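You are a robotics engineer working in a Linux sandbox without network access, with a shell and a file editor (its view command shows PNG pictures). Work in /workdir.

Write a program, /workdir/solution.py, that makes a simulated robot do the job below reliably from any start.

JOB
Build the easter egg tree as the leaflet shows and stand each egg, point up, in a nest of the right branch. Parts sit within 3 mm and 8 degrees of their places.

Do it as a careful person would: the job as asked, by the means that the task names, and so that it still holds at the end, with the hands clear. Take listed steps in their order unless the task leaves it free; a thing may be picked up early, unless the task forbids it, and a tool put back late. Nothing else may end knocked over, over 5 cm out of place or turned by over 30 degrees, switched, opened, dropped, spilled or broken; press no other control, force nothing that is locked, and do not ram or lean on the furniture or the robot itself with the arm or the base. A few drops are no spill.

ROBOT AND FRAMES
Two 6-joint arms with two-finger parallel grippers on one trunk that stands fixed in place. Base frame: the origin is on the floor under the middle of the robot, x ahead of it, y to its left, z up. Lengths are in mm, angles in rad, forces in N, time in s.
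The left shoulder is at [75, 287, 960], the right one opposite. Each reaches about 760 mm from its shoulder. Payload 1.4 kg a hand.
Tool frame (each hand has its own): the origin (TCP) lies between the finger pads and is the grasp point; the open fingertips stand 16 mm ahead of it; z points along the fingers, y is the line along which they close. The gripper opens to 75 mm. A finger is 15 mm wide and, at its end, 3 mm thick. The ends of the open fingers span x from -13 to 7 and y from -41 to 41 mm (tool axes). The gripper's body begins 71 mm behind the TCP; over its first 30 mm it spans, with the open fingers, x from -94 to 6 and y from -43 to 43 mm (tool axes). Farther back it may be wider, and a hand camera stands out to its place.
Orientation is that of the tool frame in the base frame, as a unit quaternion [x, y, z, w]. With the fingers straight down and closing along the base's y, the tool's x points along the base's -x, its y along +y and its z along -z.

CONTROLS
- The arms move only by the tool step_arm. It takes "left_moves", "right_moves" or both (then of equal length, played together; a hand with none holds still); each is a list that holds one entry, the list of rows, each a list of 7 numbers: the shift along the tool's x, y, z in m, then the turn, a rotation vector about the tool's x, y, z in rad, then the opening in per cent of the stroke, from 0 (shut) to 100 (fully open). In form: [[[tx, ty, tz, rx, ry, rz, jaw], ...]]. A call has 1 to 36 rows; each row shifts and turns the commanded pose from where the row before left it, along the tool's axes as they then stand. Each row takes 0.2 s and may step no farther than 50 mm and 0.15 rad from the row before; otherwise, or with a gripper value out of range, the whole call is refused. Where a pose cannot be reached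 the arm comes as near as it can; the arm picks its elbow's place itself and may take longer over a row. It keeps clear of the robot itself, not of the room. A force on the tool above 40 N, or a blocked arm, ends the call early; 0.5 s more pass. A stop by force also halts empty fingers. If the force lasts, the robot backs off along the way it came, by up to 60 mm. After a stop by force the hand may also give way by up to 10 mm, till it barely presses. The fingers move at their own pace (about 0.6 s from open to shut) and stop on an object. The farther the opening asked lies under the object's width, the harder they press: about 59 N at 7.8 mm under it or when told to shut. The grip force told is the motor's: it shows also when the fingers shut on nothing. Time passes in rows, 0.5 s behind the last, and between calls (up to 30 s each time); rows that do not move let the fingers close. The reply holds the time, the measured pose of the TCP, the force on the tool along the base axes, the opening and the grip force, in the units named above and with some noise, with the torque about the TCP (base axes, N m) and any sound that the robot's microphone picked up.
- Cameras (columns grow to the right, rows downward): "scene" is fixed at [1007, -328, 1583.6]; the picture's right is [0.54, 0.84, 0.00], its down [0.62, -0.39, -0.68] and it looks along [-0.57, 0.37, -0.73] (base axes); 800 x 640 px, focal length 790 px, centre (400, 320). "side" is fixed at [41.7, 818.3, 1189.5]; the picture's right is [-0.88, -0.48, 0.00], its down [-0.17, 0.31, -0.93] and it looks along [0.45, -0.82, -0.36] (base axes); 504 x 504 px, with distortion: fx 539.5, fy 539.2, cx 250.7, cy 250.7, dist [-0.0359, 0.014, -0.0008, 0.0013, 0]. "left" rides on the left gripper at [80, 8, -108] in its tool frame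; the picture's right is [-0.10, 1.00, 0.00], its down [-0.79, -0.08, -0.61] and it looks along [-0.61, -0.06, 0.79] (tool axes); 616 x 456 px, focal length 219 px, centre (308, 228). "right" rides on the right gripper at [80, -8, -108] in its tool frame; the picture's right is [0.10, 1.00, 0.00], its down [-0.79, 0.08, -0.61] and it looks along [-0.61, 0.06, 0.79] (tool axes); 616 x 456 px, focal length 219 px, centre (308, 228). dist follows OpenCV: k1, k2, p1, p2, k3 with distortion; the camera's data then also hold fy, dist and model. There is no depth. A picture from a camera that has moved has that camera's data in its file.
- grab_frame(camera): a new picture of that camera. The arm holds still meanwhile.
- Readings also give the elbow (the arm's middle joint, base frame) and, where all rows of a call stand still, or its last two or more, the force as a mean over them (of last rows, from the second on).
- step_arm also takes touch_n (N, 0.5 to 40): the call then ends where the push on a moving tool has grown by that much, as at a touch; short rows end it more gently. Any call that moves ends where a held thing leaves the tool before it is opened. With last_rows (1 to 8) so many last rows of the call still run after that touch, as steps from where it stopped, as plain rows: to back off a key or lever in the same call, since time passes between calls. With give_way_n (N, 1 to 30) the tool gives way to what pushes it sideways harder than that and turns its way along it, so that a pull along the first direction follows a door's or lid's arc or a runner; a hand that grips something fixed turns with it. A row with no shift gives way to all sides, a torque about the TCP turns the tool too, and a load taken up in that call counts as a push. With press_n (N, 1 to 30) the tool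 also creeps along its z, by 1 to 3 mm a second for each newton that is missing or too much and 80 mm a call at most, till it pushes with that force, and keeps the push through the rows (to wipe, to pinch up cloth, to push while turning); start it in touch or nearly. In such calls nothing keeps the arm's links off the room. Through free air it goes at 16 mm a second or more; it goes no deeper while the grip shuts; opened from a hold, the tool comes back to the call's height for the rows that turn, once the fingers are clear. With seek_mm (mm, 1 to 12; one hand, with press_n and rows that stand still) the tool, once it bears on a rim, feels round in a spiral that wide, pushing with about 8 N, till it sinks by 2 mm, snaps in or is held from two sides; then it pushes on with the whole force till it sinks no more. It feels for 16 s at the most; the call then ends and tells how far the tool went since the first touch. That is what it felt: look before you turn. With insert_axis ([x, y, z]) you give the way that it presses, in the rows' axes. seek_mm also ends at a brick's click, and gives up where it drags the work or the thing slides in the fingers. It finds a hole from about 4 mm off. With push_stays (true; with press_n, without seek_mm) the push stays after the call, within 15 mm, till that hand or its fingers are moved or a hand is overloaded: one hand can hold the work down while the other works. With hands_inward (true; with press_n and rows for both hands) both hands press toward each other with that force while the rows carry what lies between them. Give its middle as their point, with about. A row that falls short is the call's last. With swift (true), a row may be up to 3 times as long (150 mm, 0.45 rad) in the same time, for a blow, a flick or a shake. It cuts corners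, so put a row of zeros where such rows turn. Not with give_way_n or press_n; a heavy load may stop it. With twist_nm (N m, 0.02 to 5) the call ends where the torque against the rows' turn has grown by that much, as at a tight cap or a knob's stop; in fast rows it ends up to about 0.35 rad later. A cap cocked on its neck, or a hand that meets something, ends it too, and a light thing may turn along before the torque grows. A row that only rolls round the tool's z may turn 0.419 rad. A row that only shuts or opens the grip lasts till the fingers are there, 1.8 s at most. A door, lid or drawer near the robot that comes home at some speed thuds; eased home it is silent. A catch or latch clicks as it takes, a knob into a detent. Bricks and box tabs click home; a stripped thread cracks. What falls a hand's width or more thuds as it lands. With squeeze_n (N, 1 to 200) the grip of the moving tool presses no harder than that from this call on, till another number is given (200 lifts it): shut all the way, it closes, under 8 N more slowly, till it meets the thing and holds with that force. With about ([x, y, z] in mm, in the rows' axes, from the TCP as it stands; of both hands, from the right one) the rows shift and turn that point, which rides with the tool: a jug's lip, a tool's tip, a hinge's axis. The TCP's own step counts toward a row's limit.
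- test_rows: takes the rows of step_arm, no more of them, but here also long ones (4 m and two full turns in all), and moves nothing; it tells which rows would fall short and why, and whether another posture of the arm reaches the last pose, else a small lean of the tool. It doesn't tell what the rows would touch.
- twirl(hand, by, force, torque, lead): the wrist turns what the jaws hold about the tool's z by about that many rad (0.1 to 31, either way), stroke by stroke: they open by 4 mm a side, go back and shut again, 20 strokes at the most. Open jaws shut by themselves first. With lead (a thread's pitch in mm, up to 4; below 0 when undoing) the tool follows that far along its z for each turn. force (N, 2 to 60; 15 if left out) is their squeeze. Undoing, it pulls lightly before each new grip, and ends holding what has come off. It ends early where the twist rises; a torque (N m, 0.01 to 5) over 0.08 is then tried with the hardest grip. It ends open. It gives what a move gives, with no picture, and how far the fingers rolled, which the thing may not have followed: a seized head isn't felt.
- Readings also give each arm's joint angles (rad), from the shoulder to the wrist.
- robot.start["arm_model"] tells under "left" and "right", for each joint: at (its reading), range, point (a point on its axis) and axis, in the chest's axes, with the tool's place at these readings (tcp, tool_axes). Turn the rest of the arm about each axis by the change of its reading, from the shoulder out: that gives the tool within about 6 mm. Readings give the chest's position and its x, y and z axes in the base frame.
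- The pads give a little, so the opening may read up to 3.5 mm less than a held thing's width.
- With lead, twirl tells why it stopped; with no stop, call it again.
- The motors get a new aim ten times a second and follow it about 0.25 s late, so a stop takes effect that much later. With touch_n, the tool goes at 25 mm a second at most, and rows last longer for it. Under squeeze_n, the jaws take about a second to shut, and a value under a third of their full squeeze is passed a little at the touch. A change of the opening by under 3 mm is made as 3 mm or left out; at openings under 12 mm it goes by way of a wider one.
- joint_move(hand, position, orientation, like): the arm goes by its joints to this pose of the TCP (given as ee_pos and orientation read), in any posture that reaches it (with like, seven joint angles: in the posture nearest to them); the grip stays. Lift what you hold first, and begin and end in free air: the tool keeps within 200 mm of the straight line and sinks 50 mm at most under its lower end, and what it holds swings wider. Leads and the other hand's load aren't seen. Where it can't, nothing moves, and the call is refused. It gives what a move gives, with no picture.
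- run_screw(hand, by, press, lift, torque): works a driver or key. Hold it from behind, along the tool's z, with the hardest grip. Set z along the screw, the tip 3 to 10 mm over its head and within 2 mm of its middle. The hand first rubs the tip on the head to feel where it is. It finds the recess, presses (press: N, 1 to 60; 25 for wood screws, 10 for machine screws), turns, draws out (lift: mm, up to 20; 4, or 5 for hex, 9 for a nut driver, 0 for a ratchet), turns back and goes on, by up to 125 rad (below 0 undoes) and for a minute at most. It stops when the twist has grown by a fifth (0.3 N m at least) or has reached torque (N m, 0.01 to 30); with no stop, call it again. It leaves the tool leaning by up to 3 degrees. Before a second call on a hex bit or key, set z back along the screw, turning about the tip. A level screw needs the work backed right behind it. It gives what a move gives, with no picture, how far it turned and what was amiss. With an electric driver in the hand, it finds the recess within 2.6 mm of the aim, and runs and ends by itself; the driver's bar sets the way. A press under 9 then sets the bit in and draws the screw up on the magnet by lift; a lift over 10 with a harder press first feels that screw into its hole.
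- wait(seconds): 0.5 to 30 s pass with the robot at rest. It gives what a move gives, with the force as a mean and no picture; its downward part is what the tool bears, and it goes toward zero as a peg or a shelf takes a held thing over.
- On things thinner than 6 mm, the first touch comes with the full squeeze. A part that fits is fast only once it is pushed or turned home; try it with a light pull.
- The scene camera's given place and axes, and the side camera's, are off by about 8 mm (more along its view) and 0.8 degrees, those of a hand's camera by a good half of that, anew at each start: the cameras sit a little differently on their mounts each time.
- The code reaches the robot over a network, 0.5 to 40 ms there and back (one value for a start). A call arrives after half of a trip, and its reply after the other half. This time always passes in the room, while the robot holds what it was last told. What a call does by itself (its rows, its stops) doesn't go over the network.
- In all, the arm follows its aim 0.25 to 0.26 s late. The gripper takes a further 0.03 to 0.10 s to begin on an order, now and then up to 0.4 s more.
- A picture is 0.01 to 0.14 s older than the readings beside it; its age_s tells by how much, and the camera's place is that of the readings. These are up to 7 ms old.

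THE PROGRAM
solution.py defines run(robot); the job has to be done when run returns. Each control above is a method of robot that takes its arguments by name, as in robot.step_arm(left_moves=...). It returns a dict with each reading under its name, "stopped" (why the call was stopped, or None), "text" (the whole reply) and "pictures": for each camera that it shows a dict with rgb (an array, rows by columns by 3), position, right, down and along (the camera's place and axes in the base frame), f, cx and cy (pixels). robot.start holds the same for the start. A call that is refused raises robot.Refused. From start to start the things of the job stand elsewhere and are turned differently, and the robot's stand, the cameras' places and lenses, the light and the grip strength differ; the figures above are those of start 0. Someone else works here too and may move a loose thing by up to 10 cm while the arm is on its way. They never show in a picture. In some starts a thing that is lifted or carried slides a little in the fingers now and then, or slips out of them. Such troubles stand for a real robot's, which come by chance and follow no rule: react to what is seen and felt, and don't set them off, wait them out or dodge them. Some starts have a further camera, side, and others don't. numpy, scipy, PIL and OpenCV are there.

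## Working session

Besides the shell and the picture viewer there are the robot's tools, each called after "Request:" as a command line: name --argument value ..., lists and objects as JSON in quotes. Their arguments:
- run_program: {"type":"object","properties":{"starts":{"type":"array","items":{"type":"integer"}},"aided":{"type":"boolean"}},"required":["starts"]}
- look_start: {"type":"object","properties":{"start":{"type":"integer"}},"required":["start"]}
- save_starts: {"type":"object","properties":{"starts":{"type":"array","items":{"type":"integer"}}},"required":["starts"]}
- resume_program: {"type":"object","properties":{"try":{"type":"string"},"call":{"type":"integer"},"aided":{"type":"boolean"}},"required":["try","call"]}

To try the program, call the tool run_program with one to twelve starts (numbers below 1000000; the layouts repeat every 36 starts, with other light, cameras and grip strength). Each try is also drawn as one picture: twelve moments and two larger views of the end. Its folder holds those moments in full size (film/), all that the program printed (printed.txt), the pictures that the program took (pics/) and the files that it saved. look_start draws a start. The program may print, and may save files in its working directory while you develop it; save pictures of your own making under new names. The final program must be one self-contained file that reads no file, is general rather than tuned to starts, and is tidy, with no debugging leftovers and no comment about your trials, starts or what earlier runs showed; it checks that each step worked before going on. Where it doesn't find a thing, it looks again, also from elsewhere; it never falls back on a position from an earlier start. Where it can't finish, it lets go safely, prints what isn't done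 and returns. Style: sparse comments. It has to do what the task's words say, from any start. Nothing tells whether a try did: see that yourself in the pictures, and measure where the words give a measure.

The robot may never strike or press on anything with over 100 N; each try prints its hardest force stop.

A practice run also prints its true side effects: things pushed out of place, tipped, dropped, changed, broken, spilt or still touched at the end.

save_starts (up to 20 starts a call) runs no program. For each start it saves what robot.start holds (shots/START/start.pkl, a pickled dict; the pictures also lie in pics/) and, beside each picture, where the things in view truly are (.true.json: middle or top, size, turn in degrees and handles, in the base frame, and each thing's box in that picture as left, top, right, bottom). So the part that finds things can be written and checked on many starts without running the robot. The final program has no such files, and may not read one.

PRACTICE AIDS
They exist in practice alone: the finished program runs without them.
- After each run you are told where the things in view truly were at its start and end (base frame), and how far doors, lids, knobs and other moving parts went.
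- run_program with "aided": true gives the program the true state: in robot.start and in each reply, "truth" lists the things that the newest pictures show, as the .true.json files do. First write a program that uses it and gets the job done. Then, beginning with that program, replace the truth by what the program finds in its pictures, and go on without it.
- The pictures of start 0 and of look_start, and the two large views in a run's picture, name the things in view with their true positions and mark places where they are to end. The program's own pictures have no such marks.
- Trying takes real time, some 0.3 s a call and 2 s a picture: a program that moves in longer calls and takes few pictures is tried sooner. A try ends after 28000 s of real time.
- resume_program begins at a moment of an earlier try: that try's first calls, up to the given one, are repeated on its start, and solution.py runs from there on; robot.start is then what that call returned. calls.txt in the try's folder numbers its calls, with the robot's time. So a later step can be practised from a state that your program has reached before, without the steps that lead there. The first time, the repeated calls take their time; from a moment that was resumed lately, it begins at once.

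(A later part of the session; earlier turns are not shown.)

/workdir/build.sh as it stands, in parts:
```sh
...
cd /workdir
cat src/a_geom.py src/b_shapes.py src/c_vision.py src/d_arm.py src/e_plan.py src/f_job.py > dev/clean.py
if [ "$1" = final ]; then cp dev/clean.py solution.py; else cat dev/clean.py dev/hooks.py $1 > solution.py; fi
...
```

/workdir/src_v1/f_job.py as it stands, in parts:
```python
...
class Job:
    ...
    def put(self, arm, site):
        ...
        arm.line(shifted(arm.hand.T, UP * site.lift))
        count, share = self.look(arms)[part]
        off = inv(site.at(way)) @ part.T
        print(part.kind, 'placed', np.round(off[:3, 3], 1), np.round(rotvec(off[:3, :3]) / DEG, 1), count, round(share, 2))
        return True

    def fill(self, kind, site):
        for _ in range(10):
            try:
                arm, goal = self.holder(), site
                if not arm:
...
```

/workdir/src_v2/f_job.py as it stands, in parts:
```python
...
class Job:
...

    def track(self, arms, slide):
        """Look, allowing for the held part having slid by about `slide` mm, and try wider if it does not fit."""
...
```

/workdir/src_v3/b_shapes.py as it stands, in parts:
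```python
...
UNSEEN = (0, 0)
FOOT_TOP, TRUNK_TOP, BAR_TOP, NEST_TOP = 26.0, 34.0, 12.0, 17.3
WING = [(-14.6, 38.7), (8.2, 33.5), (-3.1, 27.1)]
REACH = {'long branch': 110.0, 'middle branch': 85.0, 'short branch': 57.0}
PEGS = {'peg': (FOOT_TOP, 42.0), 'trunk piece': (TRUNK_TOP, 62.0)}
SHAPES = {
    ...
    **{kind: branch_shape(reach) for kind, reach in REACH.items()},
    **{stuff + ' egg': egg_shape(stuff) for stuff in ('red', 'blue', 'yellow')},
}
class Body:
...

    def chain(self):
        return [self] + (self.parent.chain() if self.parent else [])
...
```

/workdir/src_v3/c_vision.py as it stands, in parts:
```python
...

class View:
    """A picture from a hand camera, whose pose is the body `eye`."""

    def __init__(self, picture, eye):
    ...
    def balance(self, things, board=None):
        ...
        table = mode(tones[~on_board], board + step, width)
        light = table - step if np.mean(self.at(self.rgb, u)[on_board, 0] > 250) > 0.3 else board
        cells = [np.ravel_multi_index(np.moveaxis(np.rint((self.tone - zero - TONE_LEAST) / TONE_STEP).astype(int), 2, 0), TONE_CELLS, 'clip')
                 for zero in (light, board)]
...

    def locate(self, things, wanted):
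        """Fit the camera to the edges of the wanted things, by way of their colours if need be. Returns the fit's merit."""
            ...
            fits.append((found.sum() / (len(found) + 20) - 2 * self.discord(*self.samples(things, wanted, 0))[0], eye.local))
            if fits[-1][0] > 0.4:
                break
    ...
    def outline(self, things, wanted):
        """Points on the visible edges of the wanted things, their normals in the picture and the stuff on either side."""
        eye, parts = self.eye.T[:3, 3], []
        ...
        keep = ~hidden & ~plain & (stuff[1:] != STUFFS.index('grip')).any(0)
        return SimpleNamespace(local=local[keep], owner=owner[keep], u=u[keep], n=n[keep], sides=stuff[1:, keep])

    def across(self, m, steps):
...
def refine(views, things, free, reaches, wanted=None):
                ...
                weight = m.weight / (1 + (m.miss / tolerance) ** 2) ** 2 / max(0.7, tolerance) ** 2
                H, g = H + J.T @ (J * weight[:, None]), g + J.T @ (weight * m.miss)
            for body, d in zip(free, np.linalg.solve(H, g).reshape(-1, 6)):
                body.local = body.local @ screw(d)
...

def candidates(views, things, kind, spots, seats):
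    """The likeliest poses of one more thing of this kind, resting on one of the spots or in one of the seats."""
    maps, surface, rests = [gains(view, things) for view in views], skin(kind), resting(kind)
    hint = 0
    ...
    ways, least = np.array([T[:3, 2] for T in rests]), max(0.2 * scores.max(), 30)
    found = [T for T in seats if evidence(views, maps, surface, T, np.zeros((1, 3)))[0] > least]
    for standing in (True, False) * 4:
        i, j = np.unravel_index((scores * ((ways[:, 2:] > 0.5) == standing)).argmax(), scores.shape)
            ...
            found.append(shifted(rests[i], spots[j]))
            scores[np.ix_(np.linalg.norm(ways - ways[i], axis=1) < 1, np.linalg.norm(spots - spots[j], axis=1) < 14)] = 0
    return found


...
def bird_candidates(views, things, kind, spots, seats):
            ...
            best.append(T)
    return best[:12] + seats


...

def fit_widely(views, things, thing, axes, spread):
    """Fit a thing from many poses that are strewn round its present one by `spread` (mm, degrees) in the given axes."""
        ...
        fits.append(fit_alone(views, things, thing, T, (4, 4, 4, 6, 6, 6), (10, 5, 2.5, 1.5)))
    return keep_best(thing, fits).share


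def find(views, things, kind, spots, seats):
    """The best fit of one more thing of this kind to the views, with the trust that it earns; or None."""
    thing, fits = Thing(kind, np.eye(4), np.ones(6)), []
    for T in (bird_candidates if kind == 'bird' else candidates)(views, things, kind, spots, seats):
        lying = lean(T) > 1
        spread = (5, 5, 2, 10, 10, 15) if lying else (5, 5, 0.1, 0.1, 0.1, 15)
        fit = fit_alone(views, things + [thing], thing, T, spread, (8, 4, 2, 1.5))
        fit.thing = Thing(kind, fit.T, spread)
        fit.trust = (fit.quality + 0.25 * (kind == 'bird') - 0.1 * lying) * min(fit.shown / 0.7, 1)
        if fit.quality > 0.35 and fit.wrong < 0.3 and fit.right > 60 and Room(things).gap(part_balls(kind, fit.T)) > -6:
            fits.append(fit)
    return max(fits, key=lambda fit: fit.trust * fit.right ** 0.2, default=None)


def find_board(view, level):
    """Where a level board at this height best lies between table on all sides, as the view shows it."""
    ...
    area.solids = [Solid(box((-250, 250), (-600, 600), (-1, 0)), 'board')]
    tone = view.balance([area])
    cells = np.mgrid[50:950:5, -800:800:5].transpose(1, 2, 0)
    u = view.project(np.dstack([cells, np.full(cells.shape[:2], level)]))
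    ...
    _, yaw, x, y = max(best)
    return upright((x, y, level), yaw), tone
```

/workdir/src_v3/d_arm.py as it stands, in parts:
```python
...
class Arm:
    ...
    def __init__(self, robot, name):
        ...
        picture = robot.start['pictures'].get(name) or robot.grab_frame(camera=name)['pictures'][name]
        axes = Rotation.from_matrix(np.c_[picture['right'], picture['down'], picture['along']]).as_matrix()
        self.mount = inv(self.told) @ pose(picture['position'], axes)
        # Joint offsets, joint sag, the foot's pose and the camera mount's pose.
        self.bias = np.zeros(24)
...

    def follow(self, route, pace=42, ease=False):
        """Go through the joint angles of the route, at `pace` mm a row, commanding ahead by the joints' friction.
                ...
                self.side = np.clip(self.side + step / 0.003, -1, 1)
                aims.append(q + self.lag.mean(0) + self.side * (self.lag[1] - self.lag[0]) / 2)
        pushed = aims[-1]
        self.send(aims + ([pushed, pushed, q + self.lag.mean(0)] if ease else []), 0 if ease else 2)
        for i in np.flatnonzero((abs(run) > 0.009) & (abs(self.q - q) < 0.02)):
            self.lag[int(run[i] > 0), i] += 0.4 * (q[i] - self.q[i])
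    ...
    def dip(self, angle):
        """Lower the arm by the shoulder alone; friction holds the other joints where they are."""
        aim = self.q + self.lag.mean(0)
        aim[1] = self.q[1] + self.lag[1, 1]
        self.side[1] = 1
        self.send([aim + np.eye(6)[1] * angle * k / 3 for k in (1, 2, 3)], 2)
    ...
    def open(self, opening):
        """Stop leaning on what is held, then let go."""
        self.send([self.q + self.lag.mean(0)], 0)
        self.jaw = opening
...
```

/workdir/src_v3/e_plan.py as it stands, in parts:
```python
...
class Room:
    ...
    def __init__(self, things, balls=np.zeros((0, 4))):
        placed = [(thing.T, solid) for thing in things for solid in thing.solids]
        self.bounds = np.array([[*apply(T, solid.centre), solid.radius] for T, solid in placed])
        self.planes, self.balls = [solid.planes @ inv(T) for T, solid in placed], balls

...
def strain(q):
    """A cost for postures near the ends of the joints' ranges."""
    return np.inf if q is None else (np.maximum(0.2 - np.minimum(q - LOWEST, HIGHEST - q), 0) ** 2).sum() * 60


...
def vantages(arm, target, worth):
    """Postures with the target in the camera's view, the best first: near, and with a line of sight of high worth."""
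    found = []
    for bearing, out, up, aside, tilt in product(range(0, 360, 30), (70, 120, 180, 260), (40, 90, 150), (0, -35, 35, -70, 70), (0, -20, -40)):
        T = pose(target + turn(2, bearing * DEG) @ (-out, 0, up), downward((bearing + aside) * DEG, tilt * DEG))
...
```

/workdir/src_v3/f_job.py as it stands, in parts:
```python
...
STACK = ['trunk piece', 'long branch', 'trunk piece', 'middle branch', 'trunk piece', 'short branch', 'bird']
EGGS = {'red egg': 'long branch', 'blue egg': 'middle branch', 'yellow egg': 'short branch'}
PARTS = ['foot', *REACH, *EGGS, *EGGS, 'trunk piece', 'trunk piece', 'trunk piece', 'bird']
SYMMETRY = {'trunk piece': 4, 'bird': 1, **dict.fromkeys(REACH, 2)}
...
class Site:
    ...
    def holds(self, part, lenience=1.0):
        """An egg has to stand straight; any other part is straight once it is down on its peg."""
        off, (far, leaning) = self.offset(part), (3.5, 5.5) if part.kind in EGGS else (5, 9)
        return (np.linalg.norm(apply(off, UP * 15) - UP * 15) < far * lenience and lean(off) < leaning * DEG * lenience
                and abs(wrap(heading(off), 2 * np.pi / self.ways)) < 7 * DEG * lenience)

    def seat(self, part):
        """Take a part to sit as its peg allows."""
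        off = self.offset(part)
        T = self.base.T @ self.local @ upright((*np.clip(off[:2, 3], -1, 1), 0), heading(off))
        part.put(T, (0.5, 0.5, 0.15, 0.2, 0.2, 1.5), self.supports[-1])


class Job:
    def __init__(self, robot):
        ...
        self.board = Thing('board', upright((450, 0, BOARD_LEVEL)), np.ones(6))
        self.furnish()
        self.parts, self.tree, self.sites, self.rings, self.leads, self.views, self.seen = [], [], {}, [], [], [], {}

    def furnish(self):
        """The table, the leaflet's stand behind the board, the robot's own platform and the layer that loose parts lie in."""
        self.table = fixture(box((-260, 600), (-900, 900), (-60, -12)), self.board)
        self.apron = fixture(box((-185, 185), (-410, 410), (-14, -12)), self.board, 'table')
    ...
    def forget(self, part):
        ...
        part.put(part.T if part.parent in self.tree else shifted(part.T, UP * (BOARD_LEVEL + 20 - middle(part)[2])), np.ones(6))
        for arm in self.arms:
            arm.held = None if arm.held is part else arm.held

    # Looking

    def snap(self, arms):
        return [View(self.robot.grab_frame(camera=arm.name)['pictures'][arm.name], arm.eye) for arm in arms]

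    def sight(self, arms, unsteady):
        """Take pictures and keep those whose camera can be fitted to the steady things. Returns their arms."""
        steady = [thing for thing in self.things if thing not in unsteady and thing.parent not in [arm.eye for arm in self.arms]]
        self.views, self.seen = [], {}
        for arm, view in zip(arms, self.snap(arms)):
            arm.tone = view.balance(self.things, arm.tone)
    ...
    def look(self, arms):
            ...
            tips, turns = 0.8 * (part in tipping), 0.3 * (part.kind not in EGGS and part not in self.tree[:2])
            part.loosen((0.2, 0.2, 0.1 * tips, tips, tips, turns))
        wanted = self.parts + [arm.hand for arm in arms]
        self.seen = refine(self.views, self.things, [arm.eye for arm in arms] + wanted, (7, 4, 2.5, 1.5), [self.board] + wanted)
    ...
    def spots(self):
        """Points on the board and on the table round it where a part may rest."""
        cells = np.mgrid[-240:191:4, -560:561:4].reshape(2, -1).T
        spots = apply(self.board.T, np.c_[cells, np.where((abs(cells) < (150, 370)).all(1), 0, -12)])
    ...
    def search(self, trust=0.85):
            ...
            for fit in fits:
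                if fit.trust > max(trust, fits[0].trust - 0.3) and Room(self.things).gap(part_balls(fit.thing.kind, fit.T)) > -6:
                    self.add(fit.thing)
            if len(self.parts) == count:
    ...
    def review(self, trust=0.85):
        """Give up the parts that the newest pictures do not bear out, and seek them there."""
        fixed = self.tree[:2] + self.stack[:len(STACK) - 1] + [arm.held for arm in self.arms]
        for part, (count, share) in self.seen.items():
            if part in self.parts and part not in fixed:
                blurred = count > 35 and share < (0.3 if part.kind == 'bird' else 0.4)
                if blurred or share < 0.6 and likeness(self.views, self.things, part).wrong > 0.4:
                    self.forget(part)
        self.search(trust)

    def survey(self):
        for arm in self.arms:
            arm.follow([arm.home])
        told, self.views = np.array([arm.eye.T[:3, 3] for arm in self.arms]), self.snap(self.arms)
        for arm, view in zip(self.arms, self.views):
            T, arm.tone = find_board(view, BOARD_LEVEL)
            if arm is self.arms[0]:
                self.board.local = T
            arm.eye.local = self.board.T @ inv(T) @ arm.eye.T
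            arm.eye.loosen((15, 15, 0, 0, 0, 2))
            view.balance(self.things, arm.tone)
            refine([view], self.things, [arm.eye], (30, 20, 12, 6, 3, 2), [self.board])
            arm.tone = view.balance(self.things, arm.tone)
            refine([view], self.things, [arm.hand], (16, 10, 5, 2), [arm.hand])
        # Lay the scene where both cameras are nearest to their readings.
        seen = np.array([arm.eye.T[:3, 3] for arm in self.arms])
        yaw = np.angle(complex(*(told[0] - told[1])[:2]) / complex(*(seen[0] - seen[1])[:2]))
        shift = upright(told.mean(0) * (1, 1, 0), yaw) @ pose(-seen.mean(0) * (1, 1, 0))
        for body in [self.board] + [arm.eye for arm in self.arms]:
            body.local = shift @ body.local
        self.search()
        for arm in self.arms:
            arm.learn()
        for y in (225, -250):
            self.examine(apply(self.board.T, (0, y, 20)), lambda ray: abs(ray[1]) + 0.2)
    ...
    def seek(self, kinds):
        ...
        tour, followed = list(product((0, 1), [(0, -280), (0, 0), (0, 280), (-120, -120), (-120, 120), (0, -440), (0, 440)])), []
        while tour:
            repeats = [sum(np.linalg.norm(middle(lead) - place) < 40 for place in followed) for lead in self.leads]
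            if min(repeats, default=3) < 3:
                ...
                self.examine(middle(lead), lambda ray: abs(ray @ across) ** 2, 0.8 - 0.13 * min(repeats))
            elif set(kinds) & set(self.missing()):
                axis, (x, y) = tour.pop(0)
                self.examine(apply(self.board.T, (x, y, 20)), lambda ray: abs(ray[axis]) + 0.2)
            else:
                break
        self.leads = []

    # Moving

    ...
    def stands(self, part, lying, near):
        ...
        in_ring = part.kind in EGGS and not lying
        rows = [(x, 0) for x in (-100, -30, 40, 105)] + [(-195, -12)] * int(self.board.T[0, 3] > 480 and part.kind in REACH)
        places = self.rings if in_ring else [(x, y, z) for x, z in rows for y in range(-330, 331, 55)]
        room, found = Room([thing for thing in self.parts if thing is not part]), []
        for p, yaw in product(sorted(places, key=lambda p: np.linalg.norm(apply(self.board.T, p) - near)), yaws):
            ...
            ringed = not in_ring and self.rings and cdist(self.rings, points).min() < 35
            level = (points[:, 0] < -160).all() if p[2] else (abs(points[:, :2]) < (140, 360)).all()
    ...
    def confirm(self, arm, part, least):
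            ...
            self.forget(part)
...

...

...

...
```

```bash
cd /workdir; export OMP_NUM_THREADS=1; cat > dev/w4.py <<'E'
exec(open('/workdir/dev/w2.py').read().split("if __name__")[0])
for s in S[:36]:
    tr=truth(s);bc=np.array(next(t['centre'] for t in tr if 'board' in t['name']))
    print(s,[(np.round(np.array(t['centre'])-bc).tolist(),t['size'],t['yaw']) for t in tr if kind_of(t['name']) not in SHAPES],end=' | ') if s%2==0 else None
E
python3 dev/w4.py; echo; grep -n -B8 -A6 'line . err \[.* -3[01]\.' runs/011_*/log.txt | cut -c1-190 | head -40
```

```text
0 [] | 2 [] | 4 [] | 6 [] | 8 [] | 10 [] | 12 [] | 14 [] | 16 [] | 18 [] | 20 [] | 22 [] | 24 [] | 26 [] | 28 [] | 30 [] | 32 [] | 34 [([320.0, 38.0, 123.0], [420.0, 193.0, 265.0], -94.0)] | 
runs/011_start36/log.txt-577-[474 687s] look#144 l 0.7mm 0.0deg m0.54  0.1s
runs/011_start36/log.txt-578-[474 687s] search 0.0s missing [] 
runs/011_start36/log.txt-579-[475 689s]   hit l err [ 0.   1.8 -3.4]
runs/011_start36/log.txt-580-[476 689s] look#145 l 0.3mm 0.0deg m0.61  0.2s
runs/011_start36/log.txt-581-[476 689s] search 0.0s missing [] 
runs/011_start36/log.txt-582-[477 691s]   hit l err [-2.   2.8 -8. ]
runs/011_start36/log.txt-583-[478 694s]   grip l (20,) 41.8 17.9
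runs/011_start36/log.txt-584-[479 694s] look#146 l 0.2mm 0.0deg m0.57 held [-0.2 -0.1  0. ] [ 0.  -0.2 -0. ]  0.1s
runs/011_start36/log.txt:585:[480 696s]   line l err [ -0.7  -0.1 -31. ] F [  5.2  -8.2 -10. ]
runs/011_start36/log.txt-586-[481 701s] travel 0.4s left err [-2.9  1.2 -0.8]
runs/011_start36/log.txt-587-[482 706s] watch 0.4s right True eye-target [-122.5 -172.2  126.1]
runs/011_start36/log.txt-588-[484 706s] look#147 l 6.3mm 1.0deg m0.37 r 6.1mm 0.9deg m0.43 held [ 0.   0.1 -0.2] [-0.1 -0.3 -0.3] ye:66/89 tp:25/56 fo:40/32 ha:163/59 0.6s
runs/011_start36/log.txt-589-[485 708s]   line l err [-1.2  0.2 -8.9] F [ 0.6 -0.7  2.2]
runs/011_start36/log.txt-590-[487 708s] look#148 l 1.4mm 0.2deg m0.50 r 0.3mm 0.1deg m0.48 held [ 0.  -0.2  0. ] [-0.3 -0.2  0.4] ye:58/95 fo:80/50 0.6s
runs/011_start36/log.txt-591-[488 711s]   hit l err [-1.1  2.8 -5. ]
```

```bash
cd /workdir; export OMP_NUM_THREADS=1; ls runs/011_start36; cat > dev/w5.py <<'E'
exec(open('/workdir/dev/v2.py').read())
np.set_printoptions(precision=3)
for k in (143,144,145,146,147):
    job,arms=restore('011_start36',k);a=job.arms[0]
    print(k,a.q,a.hand.T[:3,3],a.lag[:,1:4].tolist() if k==146 else '', np.array(a.reply['left_contact_force']))
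    if k==146:
        for d in (16,32): print(a.joints(shifted(a.hand.T,UP*d),0,SPARE)-a.q)
        print('cmd',inverse(inv(a.foot)@a.command)-a.q)
# z errors of line moves against reach
import re
rows=[]
for f in glob.glob('/workdir/runs/011_*/log.txt'):
    for l in open(f):
        m=re.search(r'line (.) err \[(.*?)\]',l)
        if m:
            e=np.array(m[2].split(),float)
            if abs(e[2])>14: rows.append((f[-15:-8],l.strip()[:70]))
for r in rows[:24]: print(*r)
print(len(rows))
E
python3 dev/w5.py
```

```text
calls.txt
film.png
log.txt
printed.txt
snaps.pkl
solution.py
truth.pkl
143 [-0.937  1.355  0.644  0.329  0.078 -0.026] [ 439.296 -263.309  781.316]  [-0.2  1.2  0.4]
144 [-0.937  1.379  0.605  0.348  0.077 -0.026] [ 439.111 -264.503  777.411]  [-6.8  7.   1.4]
145 [-0.937  1.377  0.607  0.349  0.077 -0.023] [ 439.304 -264.358  778.156]  [-1.3  2.7  0.5]
146 [-0.939  1.371  0.633  0.333  0.074 -0.025] [ 437.564 -262.971  773.653] [[-0.025439392526100037, -0.017463347449363148, -0.019217731607773653], [0.02954080381979923, 0.01915950687149762, 0.023719975617618974]] [-0.1  1.3  0.2]
[ 0.003 -0.03  -0.005  0.034  0.002 -0.001]
[ 0.003 -0.054 -0.02   0.073  0.002 -0.001]
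cmd [-0.     0.001 -0.02   0.01   0.002  0.002]
147 [-0.324  0.06   2.06   0.263  0.323  0.2  ] [441.496 114.207 956.954]  [ 5.1 -2.9  1.2]
start43 [367 536s]   line r err [ -5.4  -1.7 -14.7] F [ 0.3  1.  -3.3]
start43 [437 654s]   line l err [  0.7  -0.  -14.2] F [ 7.7 -0.3  0.7]
start43 [455 671s]   line l err [ 8.3 -2.4 22.2] F [ 0.3 -0.7 -0.3]
start36 [480 696s]   line l err [ -0.7  -0.1 -31. ] F [  5.2  -8.2 -10. ]
start36 [572 849s]   line l err [ 4.5 -5.3 19.6] F [ 1.5  2.8 14. ]
start36 [575 852s]   line l err [ 4.2 -7.2 18.4] F [ 0.   2.  12.7]
start36 [578 855s]   line l err [ 8.4 -6.8 20.1] F [ 3.1  3.3 15.1]
7
```

```bash
cd /workdir; export OMP_NUM_THREADS=1; cat > dev/w6.py <<'E'
exec(open('/workdir/dev/v2.py').read())
np.set_printoptions(precision=0,linewidth=220)
rows=[]
for r in glob.glob('/workdir/runs/011_*'):
    run=r.split('/')[-1];last={}
    for sn in snaps(run):
        if 'before' not in sn: continue
        for a in sn['before']['arms']:
            if a['name'] in last and np.allclose(last[a['name']],a['q'],atol=1e-3): continue
            last[a['name']]=a['q']
            lag=inverse(inv(a['foot'])@a['command'])-a['q']
            rows.append(np.r_[a['q'],lag,a['side'],load(a['q']),a['lag'].mean(0)])
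R=np.array(rows);print(len(R))
for j in (1,2,3):
  L=R[:,18+j];qs=np.percentile(L,[0,10,25,45,65,80,90,96,100])
  print('joint',j,'load edges',(qs*100))
  for sd in (-1,1):
    ok=(R[:,12+j]*sd>0.9)&((R[:,6+j]-R[:,24+j])*sd>0.008)
    print('  side',sd,' | '.join('%s n%d'%(np.percentile(R[m,6+j]*1000,[10,50,90]),m.sum()) if m.sum() else '-' for m in [ok&(L>=a)&(L<=b) for a,b in zip(qs,qs[1:])]))
E
python3 dev/w6.py
```

```text
1832
joint 1 load edges [ 41.  68.  79.  95. 111. 120. 131. 140. 176.]
  side -1 [-22. -17.  -8.] n61 | [-33. -22. -15.] n99 | [-33. -24. -16.] n115 | [-38. -30. -20.] n87 | [-39. -32. -24.] n51 | [-43. -32. -22.] n42 | [-47. -35. -25.] n12 | [-37. -32. -18.] n10
  side 1 [10. 17. 34.] n82 | [10. 18. 24.] n113 | [11. 19. 25.] n170 | [14. 23. 33.] n180 | [13. 22. 30.] n110 | [14. 24. 41.] n86 | [11. 22. 32.] n55 | [17. 26. 43.] n41
joint 2 load edges [ 11.  44.  54.  64.  74.  81.  87.  99. 116.]
  side -1 [-28. -18. -10.] n40 | [-31. -20. -12.] n74 | [-34. -21. -11.] n108 | [-34. -22. -11.] n93 | [-45. -22. -10.] n80 | [-32. -23. -12.] n57 | [-39. -24. -15.] n43 | [-53. -30. -12.] n38
  side 1 [ 4. 11. 17.] n75 | [ 4. 12. 19.] n101 | [ 7. 12. 22.] n167 | [ 3. 14. 25.] n108 | [ 5. 14. 21.] n97 | [ 7. 14. 22.] n69 | [11. 16. 26.] n43 | [ 9. 16. 20.] n24
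joint 3 load edges [-27.  -4.   2.  10.  19.  28.  38.  48.  62.]
  side -1 [-30. -15.  -7.] n52 | [-26. -15. -10.] n96 | [-31. -18.  -9.] n102 | [-28. -17.  -8.] n127 | [-25. -17. -11.] n110 | [-28. -18. -12.] n89 | [-32. -19. -10.] n78 | [-32. -22. -14.] n34
  side 1 [ 8. 15. 21.] n55 | [ 8. 14. 19.] n83 | [ 6. 13. 20.] n98 | [ 7. 15. 26.] n89 | [ 7. 18. 30.] n86 | [10. 16. 24.] n34 | [ 7. 26. 37.] n18 | [15. 20. 37.] n14
```

```bash
cd /workdir; export OMP_NUM_THREADS=1; cat dev/ed.py; cat > /tmp/e1.py <<'E'
import sys;sys.path.insert(0,'/workdir/dev')
from ed import edit
edit('src/c_vision.py',
('''class View:
    """A picture from a hand camera, whose pose is the body `eye`."""
''','''def camera(picture):
    return pose(picture['position'], Rotation.from_matrix(np.c_[picture['right'], picture['down'], picture['along']]).as_matrix())


class View:
    """A picture from a camera whose pose is the body `eye`."""
'''),
('''        light = table - step if np.mean(self.at(self.rgb, u)[on_board, 0] > 250) > 0.3 else board
''','''        light = table - step if (self.at(self.rgb, u)[on_board, 0] > 250).sum() > 0.3 * on_board.sum() else board
'''),
('''their normals in the picture and the stuff on either side."""''','''their normals in the picture and what is on either side."""'''),
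('''        return SimpleNamespace(local=local[keep], owner=owner[keep], u=u[keep], n=n[keep], sides=stuff[1:, keep])
''','''        outward = (met[1] == owner) * 1.0 - (met[2] == owner)
        return SimpleNamespace(local=local[keep], owner=owner[keep], u=u[keep], n=n[keep], sides=stuff[1:, keep], outward=outward[keep])
'''),
('''                H, g = H + J.T @ (J * weight[:, None]), g + J.T @ (weight * m.miss)
''','''                # Blur and shade shift and swell each outline as a whole, by a part of a pixel.
                slack = np.c_[0.2 * m.n, 0.4 * m.outward][:, None] * (m.owner[:, None] == np.unique(m.owner))[..., None]
                rows = np.c_[J, m.miss, slack.reshape(len(J), 3 * slack.shape[1])]
                M, n = rows.T @ (rows * weight[:, None]), len(g) + 1
                M = M[:n, :n] - M[:n, n:] @ np.linalg.solve(M[n:, n:] + np.eye(len(M) - n), M[n:, :n])
                H, g = H + M[:-1, :-1], g + M[:-1, -1]
'''),
('''def candidates(views, things, kind, spots, seats):
    """The likeliest poses of one more thing of this kind, resting on one of the spots or in one of the seats."""
''','''def candidates(views, things, kind, spots, seats):
    """The likeliest poses of one more thing of this kind, resting on one of the spots, and the seats that it may be in."""
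'''),
('''    found = [T for T in seats if evidence(views, maps, surface, T, np.zeros((1, 3)))[0] > least]
''','''    found = []
'''),
('''< 14)] = 0
    return found
''','''< 14)] = 0
    return found, [T for T in seats if evidence(views, maps, surface, T, np.zeros((1, 3)))[0] > least]
'''),
('''    return best[:12] + seats
''','''    return best[:12], seats
'''),
('''def fit_widely(''','''def fit_tilt(views, things, egg, usual):
    """Fit an egg from its usual pose, which is favoured, and from poses that are rolled over from there."""
    def fit(T):
        return fit_alone(views, things, egg, T, (3, 3, 3, 8, 8, 8), (6, 3, 1.5))

    def rolled(T, angle, count):
        belly = pose(UP * EGG_BELLY)
        return [fit(T @ belly @ screw(np.r_[0, 0, 0, turn(2, k * 2 * np.pi / count)[0] * angle * DEG]) @ inv(belly)) for k in range(count)]

    fits = [fit_alone(views, things, egg, usual, (1, 1, 1, 2, 2, 2), (4, 2.5, 1.5))]
    fits[0].quality += 0.12
    fits += rolled(usual, 28, 5)
    best = keep_best(egg, fits)
    return keep_best(egg, fits + (rolled(best.T, 22, 4) if best is not fits[0] or best.share < 0.6 else []))


def fit_widely('''),
('''    return keep_best(thing, fits).share
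''','''    return keep_best(thing, fits)
'''),
('''    thing, fits = Thing(kind, np.eye(4), np.ones(6)), []
    for T in (bird_candidates if kind == 'bird' else candidates)(views, things, kind, spots, seats):
        lying = lean(T) > 1
        spread = (5, 5, 2, 10, 10, 15) if lying else (5, 5, 0.1, 0.1, 0.1, 15)
        fit = fit_alone(views, things + [thing], thing, T, spread, (8, 4, 2, 1.5))
        fit.thing = Thing(kind, fit.T, spread)
        fit.trust = (fit.quality + 0.25 * (kind == 'bird') - 0.1 * lying) * min(fit.shown / 0.7, 1)
        if fit.quality > 0.35 and fit.wrong < 0.3 and fit.right > 60 and Room(things).gap(part_balls(kind, fit.T)) > -6:
            fits.append(fit)
''','''    thing, fits = Thing(kind, np.eye(4), np.ones(6)), []
    for seated, poses in enumerate((bird_candidates if kind == 'bird' else candidates)(views, things, kind, spots, seats)):
        for T in poses:
            lying = lean(T) > 1
            spread = (3, 3, 3, 5, 5, 10) if seated else (5, 5, 2, 10, 10, 15) if lying else (5, 5, 0.1, 0.1, 0.1, 15)
            fit = fit_alone(views, things + [thing], thing, T, spread, (8, 4, 2, 1.5))
            if seated and kind in EGGS:
                fit = fit_tilt(views, things + [thing], thing, T)
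            fit.thing = Thing(kind, fit.T, spread)
            fit.trust = (fit.quality + 0.25 * (kind == 'bird') - 0.1 * lying) * min(fit.shown / (0.5 if seated else 0.7), 1)
            if fit.quality > 0.35 and fit.wrong < 0.3 and fit.right > 60 and (seated or Room(things).gap(part_balls(kind, fit.T)) > -6):
                fits.append(fit)
'''),
('''    return upright((x, y, level), yaw), tone''','''    return upright((x, y, level), yaw)'''),
('''    tone = view.balance([area])
''','''    view.balance([area])
'''),
)
edit('src/b_shapes.py',
('''FOOT_TOP, TRUNK_TOP, BAR_TOP, NEST_TOP = 26.0, 34.0, 12.0, 17.3
''','''FOOT_TOP, TRUNK_TOP, BAR_TOP, NEST_TOP, EGG_BELLY = 26.0, 34.0, 12.0, 17.3, 22.0
'''),
('''PEGS = {''','''EGGS = {'red egg': 'long branch', 'blue egg': 'middle branch', 'yellow egg': 'short branch'}
PEGS = {'''),
('''    **{stuff + ' egg': egg_shape(stuff) for stuff in ('red', 'blue', 'yellow')},''','''    **{kind: egg_shape(kind.split()[0]) for kind in EGGS},'''),
('''    def chain(self):''','''    def tether(self, place, spread):
        """Take it to lie within `spread` mm of this place on its parent, whatever earlier pictures seemed to show."""
        self.local = pose(place, self.local[:3, :3])
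        self.cov = block_diag(np.diag(np.square(spread)), self.cov[3:, 3:])

    def chain(self):'''),
)
edit('src/d_arm.py',
('''        axes = Rotation.from_matrix(np.c_[picture['right'], picture['down'], picture['along']]).as_matrix()
        self.mount = inv(self.told) @ pose(picture['position'], axes)
''','''        self.mount = inv(self.told) @ camera(picture)
'''),
('''    def follow(self, route''','''    def friction(self, q):
        """By how much each joint trails its command at q, going down and going up its range."""
        return self.lag * (1 + 0.6 * (abs(load(q)) - (0, 1, 0.68, 0.2, 0.1, 0)))

    def follow(self, route'''),
('''                aims.append(q + self.lag.mean(0) + self.side * (self.lag[1] - self.lag[0]) / 2)
        pushed = aims[-1]
        self.send(aims + ([pushed, pushed, q + self.lag.mean(0)] if ease else []), 0 if ease else 2)
''','''                aims.append(q + np.array([1 - self.side, 1 + self.side]).T / 2 @ self.friction(q) @ np.eye(6) * 0 + 0)
        self.send(aims + ([aims[-1], aims[-1], q + self.friction(q).mean(0)] if ease else []), 0 if ease else 2)
'''.replace("q + np.array([1 - self.side, 1 + self.side]).T / 2 @ self.friction(q) @ np.eye(6) * 0 + 0","q + ([1 - self.side, 1 + self.side] * self.friction(q)).mean(0)")),
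('''        aim = self.q + self.lag.mean(0)
        aim[1] = self.q[1] + self.lag[1, 1]
''','''        aim = self.q + self.friction(self.q).mean(0)
        aim[1] = self.q[1] + self.friction(self.q)[1, 1]
'''),
('''        self.send([self.q + self.lag.mean(0)], 0)''','''        self.send([self.q + self.friction(self.q).mean(0)], 0)'''),
)
edit('src/e_plan.py',
('''for T, solid in placed])
        self.planes''','''for T, solid in placed]).reshape(-1, 4)
        self.planes'''),
('''    """A cost for postures near the ends of the joints' ranges."""
    return np.inf if q is None else (np.maximum(0.2 - np.minimum(q - LOWEST, HIGHEST - q), 0) ** 2).sum() * 60
''','''    """A cost for postures near the ends of the joints' ranges, and for a stretched arm."""
    if q is None:
        return np.inf
    return (np.maximum(0.2 - np.minimum(q - LOWEST, HIGHEST - q), 0) ** 2).sum() * 60 + max(load(q)[1] - 1.45, 0) ** 2 * 40
'''),
)
edit('src/f_job.py',
('''EGGS = {'red egg': 'long branch', 'blue egg': 'middle branch', 'yellow egg': 'short branch'}
''',''),
('''        """An egg has to stand straight; any other part is straight once it is down on its peg."""
        off, (far, leaning) = self.offset(part), (3.5, 5.5) if part.kind in EGGS else (5, 9)
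        return (np.linalg.norm(apply(off, UP * 15) - UP * 15) < far * lenience and lean(off) < leaning * DEG * lenience
                and abs(wrap(heading(off), 2 * np.pi / self.ways)) < 7 * DEG * lenience)

    def seat(self, part):
        """Take a part to sit as its peg allows."""
        off = self.offset(part)
        T = self.base.T @ self.local @ upright((*np.clip(off[:2, 3], -1, 1), 0), heading(off))
        part.put(T, (0.5, 0.5, 0.15, 0.2, 0.2, 1.5), self.supports[-1])
''','''        """A part is straight once it is down on its peg; an egg either stands on its flat end or lies well over."""
        off = self.offset(part)
        return (np.linalg.norm(apply(off, UP * 20) - UP * 20) < 5 * lenience and lean(off) < 11 * DEG
                and abs(wrap(heading(off), 2 * np.pi / self.ways)) < 7 * DEG * lenience)

    def seat(self, part):
        """Take a part to sit as its peg or its nest allows."""
        off, play = self.offset(part), 0.8 * (part.kind not in EGGS)
        T = self.base.T @ self.local @ upright((*np.clip(off[:2, 3] * 0.7, -play, play), 0), heading(off))
        part.put(T, (0.5, 0.5, 0.15, 0.2, 0.2, 1.5), self.supports[-1])
        self.place = part.local[:3, 3]
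'''),
('''        self.furnish()
        self.parts,''','''        self.furnish()
        self.overseer = Body(camera(robot.start['pictures']['scene']), (10, 10, 10, 1, 1, 1))
        self.parts,'''),
('box((-260, 600), (-900, 900), (-60, -12))','box((-230, 600), (-900, 900), (-60, -12))'),
('''            part.loosen((0.2, 0.2, 0.1 * tips, tips, tips, turns))
''','''            part.loosen((0.2, 0.2, 0, tips, tips, turns))
            if part in self.tree[2:]:
                part.tether(self.sites[part].place, (0.45, 0.45, 0.15 + 0.6 * tips))
'''),
('''np.mgrid[-240:191:4''','''np.mgrid[-200:201:4'''),
('''                if fit.trust > max(trust, fits[0].trust - 0.3) and Room(self.things).gap(part_balls(fit.thing.kind, fit.T)) > -6:
''','''                if fit.trust > max(trust, fits[0].trust - 0.3) and Room(self.parts[count:]).gap(part_balls(fit.thing.kind, fit.T)) > -6:
'''),
('''        """Give up the parts that the newest pictures do not bear out, and seek them there."""
        fixed = self.tree[:2] + self.stack[:len(STACK) - 1] + [arm.held for arm in self.arms]
        for part, (count, share) in self.seen.items():
            if part in self.parts and part not in fixed:
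                blurred = count > 35 and share < (0.3 if part.kind == 'bird' else 0.4)
                if blurred or share < 0.6 and likeness(self.views, self.things, part).wrong > 0.4:
                    self.forget(part)
        self.search(trust)
''','''        """Give up the parts that the newest pictures do not bear out, and seek them there."""
        fixed = self.tree[:2] + self.stack[:len(STACK) - 1] + [arm.held for arm in self.arms]
        for part, (count, share) in self.seen.items():
            if part in self.parts and part not in fixed:
                if part.kind in EGGS and part.parent and count > 25 and (share < 0.7 or part not in self.tree):
                    share = self.check_egg(part)
                blurred = count > 35 and share < (0.3 if part.kind == 'bird' else 0.4) and not part.parent
                if blurred or share < 0.6 and likeness(self.views, self.things, part).wrong > 0.4:
                    self.forget(part)
        self.search(trust)

    def check_egg(self, egg):
        """See whether an egg stands in its nest; one that has toppled counts as loose. Returns the share borne out."""
        site = min(self.nests([egg.parent.kind], []), key=lambda site: np.linalg.norm(site.offset(egg)[:3, 3]))
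        share = fit_tilt(self.views, self.things, egg, site.base.T @ site.local).share
        if egg in self.tree and site.holds(egg):
            site.seat(egg)
        elif egg in self.tree:
            self.tree.remove(egg)
        return share

    def overlook(self):
        """A picture of the whole table, with its camera fitted to the things."""
        view = View(self.robot.grab_frame(camera='scene')['pictures']['scene'], self.overseer)
        self.overseer.loosen((10, 10, 10, 1, 1, 1))
        tone = view.balance(self.things)
        view.locate(self.things, [self.board, self.apron] + self.parts)
        view.balance(self.things, tone)
        self.views, self.seen = [view], {}
'''),
('''        for arm in self.arms:
            arm.follow([arm.home])
        told, self.views = np.array([arm.eye.T[:3, 3] for arm in self.arms]), self.snap(self.arms)
        for arm, view in zip(self.arms, self.views):
            T, arm.tone = find_board(view, BOARD_LEVEL)
            if arm is self.arms[0]:
                self.board.local = T
            arm.eye.local = self.board.T @ inv(T) @ arm.eye.T
            arm.eye.loosen((15, 15, 0, 0, 0, 2))
            view.balance(self.things, arm.tone)
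            refine([view], self.things, [arm.eye], (30, 20, 12, 6, 3, 2), [self.board])
            arm.tone = view.balance(self.things, arm.tone)
''','''        self.board.local = find_board(View(self.robot.start['pictures']['scene'], self.overseer), BOARD_LEVEL)
        for arm in self.arms:
            arm.follow([arm.home])
        told, self.views = np.array([arm.eye.T[:3, 3] for arm in self.arms]), self.snap(self.arms)
        for arm, view in zip(self.arms, self.views):
            arm.eye.loosen((15, 15, 0, 0, 0, 2))
            arm.tone = view.balance(self.things)
            view.locate(self.things, [self.board, self.apron], np.inf)
            arm.tone = view.balance(self.things, arm.tone)
'''),
('''        for body in [self.board] + [arm.eye for arm in self.arms]:''','''        for body in [self.board, self.overseer] + [arm.eye for arm in self.arms]:'''),
('''            elif set(kinds) & set(self.missing()):
                axis, (x, y) = tour.pop(0)
''','''            elif set(kinds) & set(self.missing()):
                if len(tour) % 4 == 2 and not overlooked:
                    overlooked = True
                    self.overlook()
                    self.search(np.inf)
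                    continue
                (axis, (x, y)), overlooked = tour.pop(0), False
'''),
('''        while tour:
            repeats''','''        overlooked = False
        while tour:
            repeats'''),
('''        rows = [(x, 0) for x in (-100, -30, 40, 105)] + [(-195, -12)] * int(self.board.T[0, 3] > 480 and part.kind in REACH)
        places = self.rings if in_ring else [(x, y, z) for x, z in rows for y in range(-330, 331, 55)]
''','''        places = self.rings if in_ring else list(product((-120, -75, -30, 40, 105), range(-330, 331, 55), [0]))
'''),
('''            level = (points[:, 0] < -160).all() if p[2] else (abs(points[:, :2]) < (140, 360)).all()
            if level and not ringed''','''            if (abs(points[:, :2]) < (145, 365)).all() and not ringed'''),
('''        if self.look([arm])[part] < least:
            self.forget(part)
        self.review()
''','''        if self.look([arm])[part] < least and not part.parent:
            self.forget(part)
        self.review()
'''),
('''        if site.base.kind in PEGS:
            site.base.loosen((0.5, 0.5, 0.1, 0, 0, 0))
        if self.look(arms)[part] < (0.45 if part.kind == 'bird' else 0.6) and self.views:
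            fit_widely(self.views, self.things, part, arm.hand.T[:3, :3], (5, 0.5, 6, 2, 12, 2))
''','''        share = self.look(arms)[part]
        if self.views and part.kind in EGGS and (slide > 1 or share < 0.8):
            share = fit_tilt(self.views, self.things, part, part.T).share
        if self.views and share < (0.45 if part.kind == 'bird' else 0.6):
            fit_widely(self.views, self.things, part, arm.hand.T[:3, :3], (5, 0.5, 6, 2, 12, 2))
'''),
('''(0.9, -0.9), (-0.9, 0.9)]:''','''(0.9, -0.9), (-0.9, 0.9), (2, 0), (-2, 0), (0, 2), (0, -2)]:'''),
('''    def easiest_way(self''','''    def lower(self, arms, site, way):
        """Take the held part down its peg or to the board."""
        arm = arms[0]
        for extra in (0.5, -0.5, -2):
            arm.line(self.tool_for(arm, site.level(way, extra)), 8)
            self.track(arms, 0.7)
            if (arm.held.T - site.at(way))[2, 3] < 2:
                return

    def nestle(self, arms, site, way):
        """Bring the held egg to the middle of the nest's floor, pressing a raised nest down until its branch is level."""
        arm, egg = arms[0], arms[0].held

        def aim(goal, tries):
            for _ in range(tries):
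                arm.hit(self.tool_for(arm, goal), UP * 8)
                if (abs(egg.T - goal)[:3, 3] < (1, 1, 1.8)).all():
                    break

        arm.line(self.tool_for(arm, site.at(way, site.depth)))
        self.track(arms, 0.3)
        aim(site.at(way, 5), 3)
        for attempt in range(8):
            raised = (site.at(way) - site.level(way))[2, 3]
            goal = site.level(way, 0.8) if raised > 2 else shifted(site.at(way, 0.8), UP * max(-9 - raised, 0))
            aim(goal, 3)
            if np.linalg.norm((egg.T - goal)[:3, 3]) > 12:
                break
            self.track(arms, 0.5)
            off = (egg.T - site.at(way))[:3, 3]
            if np.linalg.norm(off[:2]) < 1.5 + 0.2 * attempt and off[2] < 2.2 + 0.2 * attempt:
                return
        raise Mishap(f'the {egg.kind} does not go down into the nest')

    def easiest_way(self'''),
('''            slid = twist(''','''            self.search()
            if any(site.near(part) for part in self.parts if part.kind in EGGS and part is not arm.held):
                raise Mishap('an egg is in the way')
            slid = twist('''),
('''        if site.base.kind in PEGS:
            arm.line(self.tool_for(arm, site.at(way, site.depth + 10)))
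            self.track(arms, 0.3, site)
            self.enter(arms, site, way)
        elif site.depth:
            arm.line(self.tool_for(arm, site.at(way, site.depth)))
            self.track(arms, 0.3, site)
            for _ in range(4):
                arm.hit(self.tool_for(arm, site.at(way, 5)), UP * 8)
                if np.linalg.norm((part.T - site.at(way))[:2, 3]) < 1.2:
                    break
        for extra in (0.5, -0.5, -2):
            arm.line(self.tool_for(arm, site.level(way, extra)), 8)
            self.track(arms, 0.7, site)
            if (part.T - site.at(way))[2, 3] < 2:
                break
''','''        try:
            if site.base.kind in PEGS:
                self.enter(arms, site, way)
            (self.nestle if site.depth and part.kind in EGGS else self.lower)(arms, site, way)
        except Mishap:
            arm.line(shifted(arm.hand.T, UP * site.lift))
            raise
'''),
('''        if self.look(arms)[part] < 0.5 and self.views and free:
            fit_widely(self.views, self.things, part, np.eye(3), (4, 4, 8, 8, 8, 5))
        self.review()
''','''        share = self.look(arms)[part]
        if self.views and free and not (part.kind in EGGS and part.parent):
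            if part.kind in EGGS:
                share = fit_tilt(self.views, self.things, part, part.T).share
            if share < 0.5:
                share = fit_widely(self.views, self.things, part, np.eye(3), (4, 4, 8, 8, 8, 5)).share
            self.seen[part] = self.seen[part][0], share
        self.review()
'''),
('''        arm = arms[0]
        for offset in''','''        arm = arms[0]
        arm.line(self.tool_for(arm, site.at(way, site.depth + 10)))
        self.track(arms, 0.3)
        for offset in'''),
('''                    if kind not in EGGS:
                        site.seat(part)
''','''                    site.seat(part)
'''),
('''        for part in tops:
            part.loosen((0.7, 0.7, 0.7, 2, 2, 0))
        self.look(arms)
        self.review()
        self.tree = [part for part in self.tree if part not in tops or self.sites[part].holds(part, 1.3)]
''','''        self.look(arms)
        for egg in eggs:
            if self.views and self.seen[egg][0] > 25:
                self.seen[egg] = self.seen[egg][0], self.check_egg(egg)
        self.review()
'''),
('''        tops = [part for part in self.tree if part.kind in EGGS or part.kind == 'bird']
''','''        eggs = [part for part in self.tree if part.kind in EGGS]
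'''),
)
import re
s=open('/workdir/src/f_job.py').read()
s=re.sub(r'(self\.track\([^\n]*?), site\)',r'\1)',s).replace('def track(self, arms, slide, site):','def track(self, arms, slide):')
open('/workdir/src/f_job.py','w').write(s)
edit('src/c_vision.py',('''    def locate(self, things, wanted):''','''    def locate(self, things, wanted, enough=0.4):'''),('''            if fits[-1][0] > 0.4:''','''            if fits[-1][0] > enough:'''))
E
python3 /tmp/e1.py; grep -n 'self.track\|self.lag' src/*.py; ./build.sh
```

```text
def edit(p,*pairs):
    p='/workdir/'+p;s=open(p).read()
    for a,b in pairs:
        assert s.count(a)>=1,a
        s=s.replace(a,b,1)
    open(p,'w').write(s)
src/d_arm.py:73:        self.lag = np.array([(-7, -28, -22, -19, -13, -13), (6, 22, 16, 16, 11, 12)]) / 1000
src/d_arm.py:176:        return self.lag * (1 + 0.6 * (abs(load(q)) - (0, 1, 0.68, 0.2, 0.1, 0)))
src/d_arm.py:194:            self.lag[int(run[i] > 0), i] += 0.4 * (q[i] - self.q[i])
src/f_job.py:462:        self.track(arms, 0.3)
src/f_job.py:470:                    self.track(arms, 0.2)
src/f_job.py:480:                    self.track(arms, 1)
src/f_job.py:484:            self.track(arms, 1)
src/f_job.py:495:            self.track(arms, 0.7)
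src/f_job.py:510:        self.track(arms, 0.3)
src/f_job.py:518:            self.track(arms, 0.5)
src/f_job.py:545:            self.track(arms, 1.5)
src/f_job.py:592:            self.track([self.holder()], 1.5)
1821 dev/clean.py
```

```bash
cd /workdir; export OMP_NUM_THREADS=1; grep -h 'PUT.*egg on\|INSPECT' runs/011_start45/log.txt runs/011_start49/log.txt | cut -c1-420; python3 - <<'E'
import pickle
tr=pickle.load(open('/workdir/runs/011_start45/truth.pkl','rb'))
k=max(tr)
for t in tr[k]: print(t['name'],t['centre'],t['size'],t['tilt'])
for t in tr[1]:
    if 'egg' in t['name'] or 'long' in t['name']: print(t['name'],t['centre'],t['size'])
E
```

```text
[362 527s] PUT red egg on long branch [-0.8 -1.8  1.6] lean 3.5 hd 9.6 holds True | tree leans [1.4 4.7 4.8 5.6 4.7 4.8 6.1]
[389 565s] PUT red egg on long branch [-1.  -0.5  0.8] lean 1.3 hd 120.8 holds True | tree leans [1.7 0.8 0.6 0.1 1.2 0.6 0.9 1.2]
[414 609s] PUT blue egg on middle branch [-0.5  0.2  1.1] lean 1.0 hd -35.9 holds True | tree leans [1.5 0.1 1.4 1.5 1.2 0.5 2.6 1.1 1.5]
[453 662s] PUT blue egg on middle branch [0.2 0.5 0.2] lean 3.0 hd -1.0 holds True | tree leans [1.4 0.5 0.9 8.  8.2 9.8 7.3 0.8 1.1]
[486 711s] PUT blue egg on middle branch [1.9 0.3 1.8] lean 1.5 hd -20.1 holds True | tree leans [0.4 2.1 1.4 0.5 0.5 2.5 1.7 2.1 1.6 5.3]
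[519 766s] PUT yellow egg on short branch [ 0.8 -0.2  0.4] lean 6.7 hd 114.9 holds True | tree leans [0.6 1.8 0.9 0.6 2.1 8.2 8.6 1.7 1.  5.2 1.5]
[548 812s] PUT yellow egg on short branch [-1.5 -2.5  1.6] lean 1.4 hd 120.0 holds True | tree leans [0.7 1.1 1.3 1.2 0.6 0.8 2.  1.  0.9 5.1 2.2 1.4]
[552 821s] INSPECT tp [-0.4 -1.1 -0.4] lean 0.6 hd -0.8; lb [ 0.7 -0.   0.7] lean 1.7 hd -179.9; tp [0.4 0.9 0.6] lean 1.5 hd 1.0; mb [-0.1  0.1  0.1] lean 1.1 hd -1.2; tp [ 0.6 -0.2  0.1] lean 1.1 hd -0.9; sb [-0.5  0.8  0.2] lean 0.5 hd 179.1; bi [-1.  -0.9  0.9] lean 3.2 hd 0.8; re [-0.8 -2.   1.8] lean 1.5 hd 10.0; re [-0.6 -1.   2.1] lean 2.7 hd 121.7; be [ 1.8 -0.5  0.7] lean 4.6 hd -1.3; be [2.7 1.  1.6] lean 
[343 572s] PUT red egg on long branch [-0.2 -0.   0.4] lean 2.3 hd -34.3 holds True | tree leans [2.1 5.  5.3 5.2 5.5 5.2 4.5]
[373 616s] PUT red egg on long branch [-1.5  0.1 -0.1] lean 2.8 hd 105.6 holds True | tree leans [0.6 0.3 3.3 0.8 0.4 0.5 1.9 2.1]
[424 722s] PUT blue egg on middle branch [ 0.7 -0.5  0.9] lean 5.9 hd -37.9 holds True | tree leans [1.1 0.5 6.2 7.7 5.1 6.8 3.1 2.2 3.6]
[449 760s] PUT blue egg on middle branch [0.6 1.8 1.3] lean 0.5 hd 179.3 holds True | tree leans [1.  0.2 5.8 0.9 2.  1.3 1.2 1.5 3.1 3.2]
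[482 806s] PUT yellow egg on short branch [-1.3  0.3  1.9] lean 3.0 hd -100.6 holds True | tree leans [1.3 3.  6.2 0.7 2.4 2.7 3.1 2.6 5.4 4.3 2.5]
[506 842s] PUT yellow egg on short branch [-0.5  1.7  1.7] lean 2.8 hd -25.2 holds True | tree leans [0.5 1.4 5.4 0.6 3.4 0.3 1.6 2.3 4.3 4.4 2.4 1.4]
[510 849s] INSPECT tp [-0.6  0.1  0.4] lean 0.6 hd 0.5; lb [-0.5  0.1  0.1] lean 1.8 hd 179.4; tp [-0.8 -0.9  0.3] lean 5.5 hd 89.8; mb [-2.3 -1.7 -0.7] lean 6.3 hd -178.8; tp [-3.1 -2.8 -0.5] lean 8.5 hd 90.2; sb [-1.  -1.4 -0.4] lean 3.5 hd -0.1; bi [ 2.3 -1.1 -0. ] lean 3.1 hd -1.1; re [ 0.2 -1.   1.5] lean 1.6 hd -34.1; re [-2.2 -1.   0.9] lean 2.1 hd 107.0; be [ 1.2 -0.8  0.9] lean 3.8 hd -36.7; be [0.5 1.4 1.5]
trunk piece [490.0, 110.0, 809.0] [27.0, 27.0, 62.0] 0
long branch [490.0, 110.0, 820.0] [266.0, 46.0, 17.0] 0
red easter egg [489.0, 0.0, 845.0] [42.0, 42.0, 55.0] 0
red easter egg [489.0, 220.0, 845.0] [42.0, 42.0, 55.0] 0
trunk piece [490.0, 110.0, 855.0] [27.0, 27.0, 62.0] 0
middle branch [489.0, 110.0, 866.0] [216.0, 46.0, 17.0] 0
blue easter egg [407.0, 110.0, 891.0] [42.0, 42.0, 55.0] 0
blue easter egg [574.0, 108.0, 891.0] [42.0, 42.0, 55.0] 0
trunk piece [489.0, 109.0, 901.0] [27.0, 27.0, 62.0] 0
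short branch [489.0, 109.0, 912.0] [160.0, 46.0, 17.0] 0
yellow easter egg [485.0, 53.0, 937.0] [42.0, 42.0, 55.0] 0
yellow easter egg [491.0, 166.0, 937.0] [42.0, 42.0, 55.0] 0
wooden bird [489.0, 109.0, 945.0] [27.0, 60.0, 59.0] 0
egg tree foot [490.0, 110.0, 773.0] [120.0, 120.0, 42.0] 0
pale work board [470.0, 110.0, 750.0] [740.0, 300.0, 20.0] 0
egg tree leaflet [783.0, 189.0, 873.0] [420.0, 193.0, 265.0] 0
long branch [570.0, 335.0, 760.0] [266.0, 46.0, 17.0]
red easter egg [570.0, -65.0, 779.0] [42.0, 42.0, 55.0]
red easter egg [490.0, -65.0, 779.0] [42.0, 42.0, 55.0]
blue easter egg [570.0, -140.0, 779.0] [42.0, 42.0, 55.0]
blue easter egg [490.0, -140.0, 779.0] [42.0, 42.0, 55.0]
yellow easter egg [570.0, -215.0, 779.0] [42.0, 42.0, 55.0]
yellow easter egg [490.0, -215.0, 779.0] [42.0, 42.0, 55.0]
egg tree foot [490.0, 110.0, 773.0] [120.0, 120.0, 42.0]
```

```bash
cd /workdir; export OMP_NUM_THREADS=1; python3 - <<'E'
import pickle,numpy as np
for s in (45,49,36,43,51):
    tr=pickle.load(open(f'/workdir/runs/011_start{s}/truth.pkl','rb'));out={}
    for k in sorted(tr):
        T=tr[k] or []
        for b in T:
            if 'branch' in b['name'] and b['centre'][2]>800 and b['tilt']<1:
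                r={'l':110,'m':85,'s':57}[b['name'][0]];a=np.radians(b['yaw']);ax=np.array([np.cos(a),np.sin(a)])
                for e in T:
                    d=np.array(e['centre'])-b['centre']
                    if 'easter' in e['name'] and e['tilt']<2 and abs(d[2]-25)<1.1:
                        u=np.array([d[:2]@ax,d[:2]@[-ax[1],ax[0]]])
                        if abs(np.linalg.norm(u)-r)<8: out[b['name'][0],np.sign(d[:2].sum())]=(round(abs(u[0])-r,1),round(u[1],1),b['yaw'])
    print(s,[(k[0],*map(float,v)) for k,v in out.items()])
E
```

```text
45 [('l', 0.0, 1.0, 90.0), ('l', 0.0, 1.0, 90.0), ('m', 0.0, 2.0, 180.0), ('m', -3.0, 0.0, 180.0), ('s', 0.0, -0.0, 88.0), ('s', -0.9, 2.0, 88.0)]
49 [('l', -2.0, -0.0, 90.0), ('l', -1.0, 2.0, 90.0), ('m', 0.0, -3.0, 0.0), ('m', -2.0, 0.0, 0.0), ('s', -2.0, -1.0, -89.0), ('s', 1.0, -1.0, -89.0)]
36 [('l', 0.2, 0.2, 87.0), ('l', 0.3, -2.2, 87.0), ('m', 0.1, -0.9, -4.0), ('m', 1.2, 0.0, -4.0), ('s', 2.1, -0.9, -93.0)]
43 [('l', 0.0, 3.0, 90.0), ('m', -2.0, -1.0, 0.0), ('m', -1.0, 0.0, 0.0), ('s', 1.0, -2.0, -89.0)]
51 [('l', -1.0, -1.9, 91.0), ('l', 1.0, 0.9, 91.0), ('m', 0.0, 2.0, -180.0), ('m', -1.0, 1.0, -180.0)]
```

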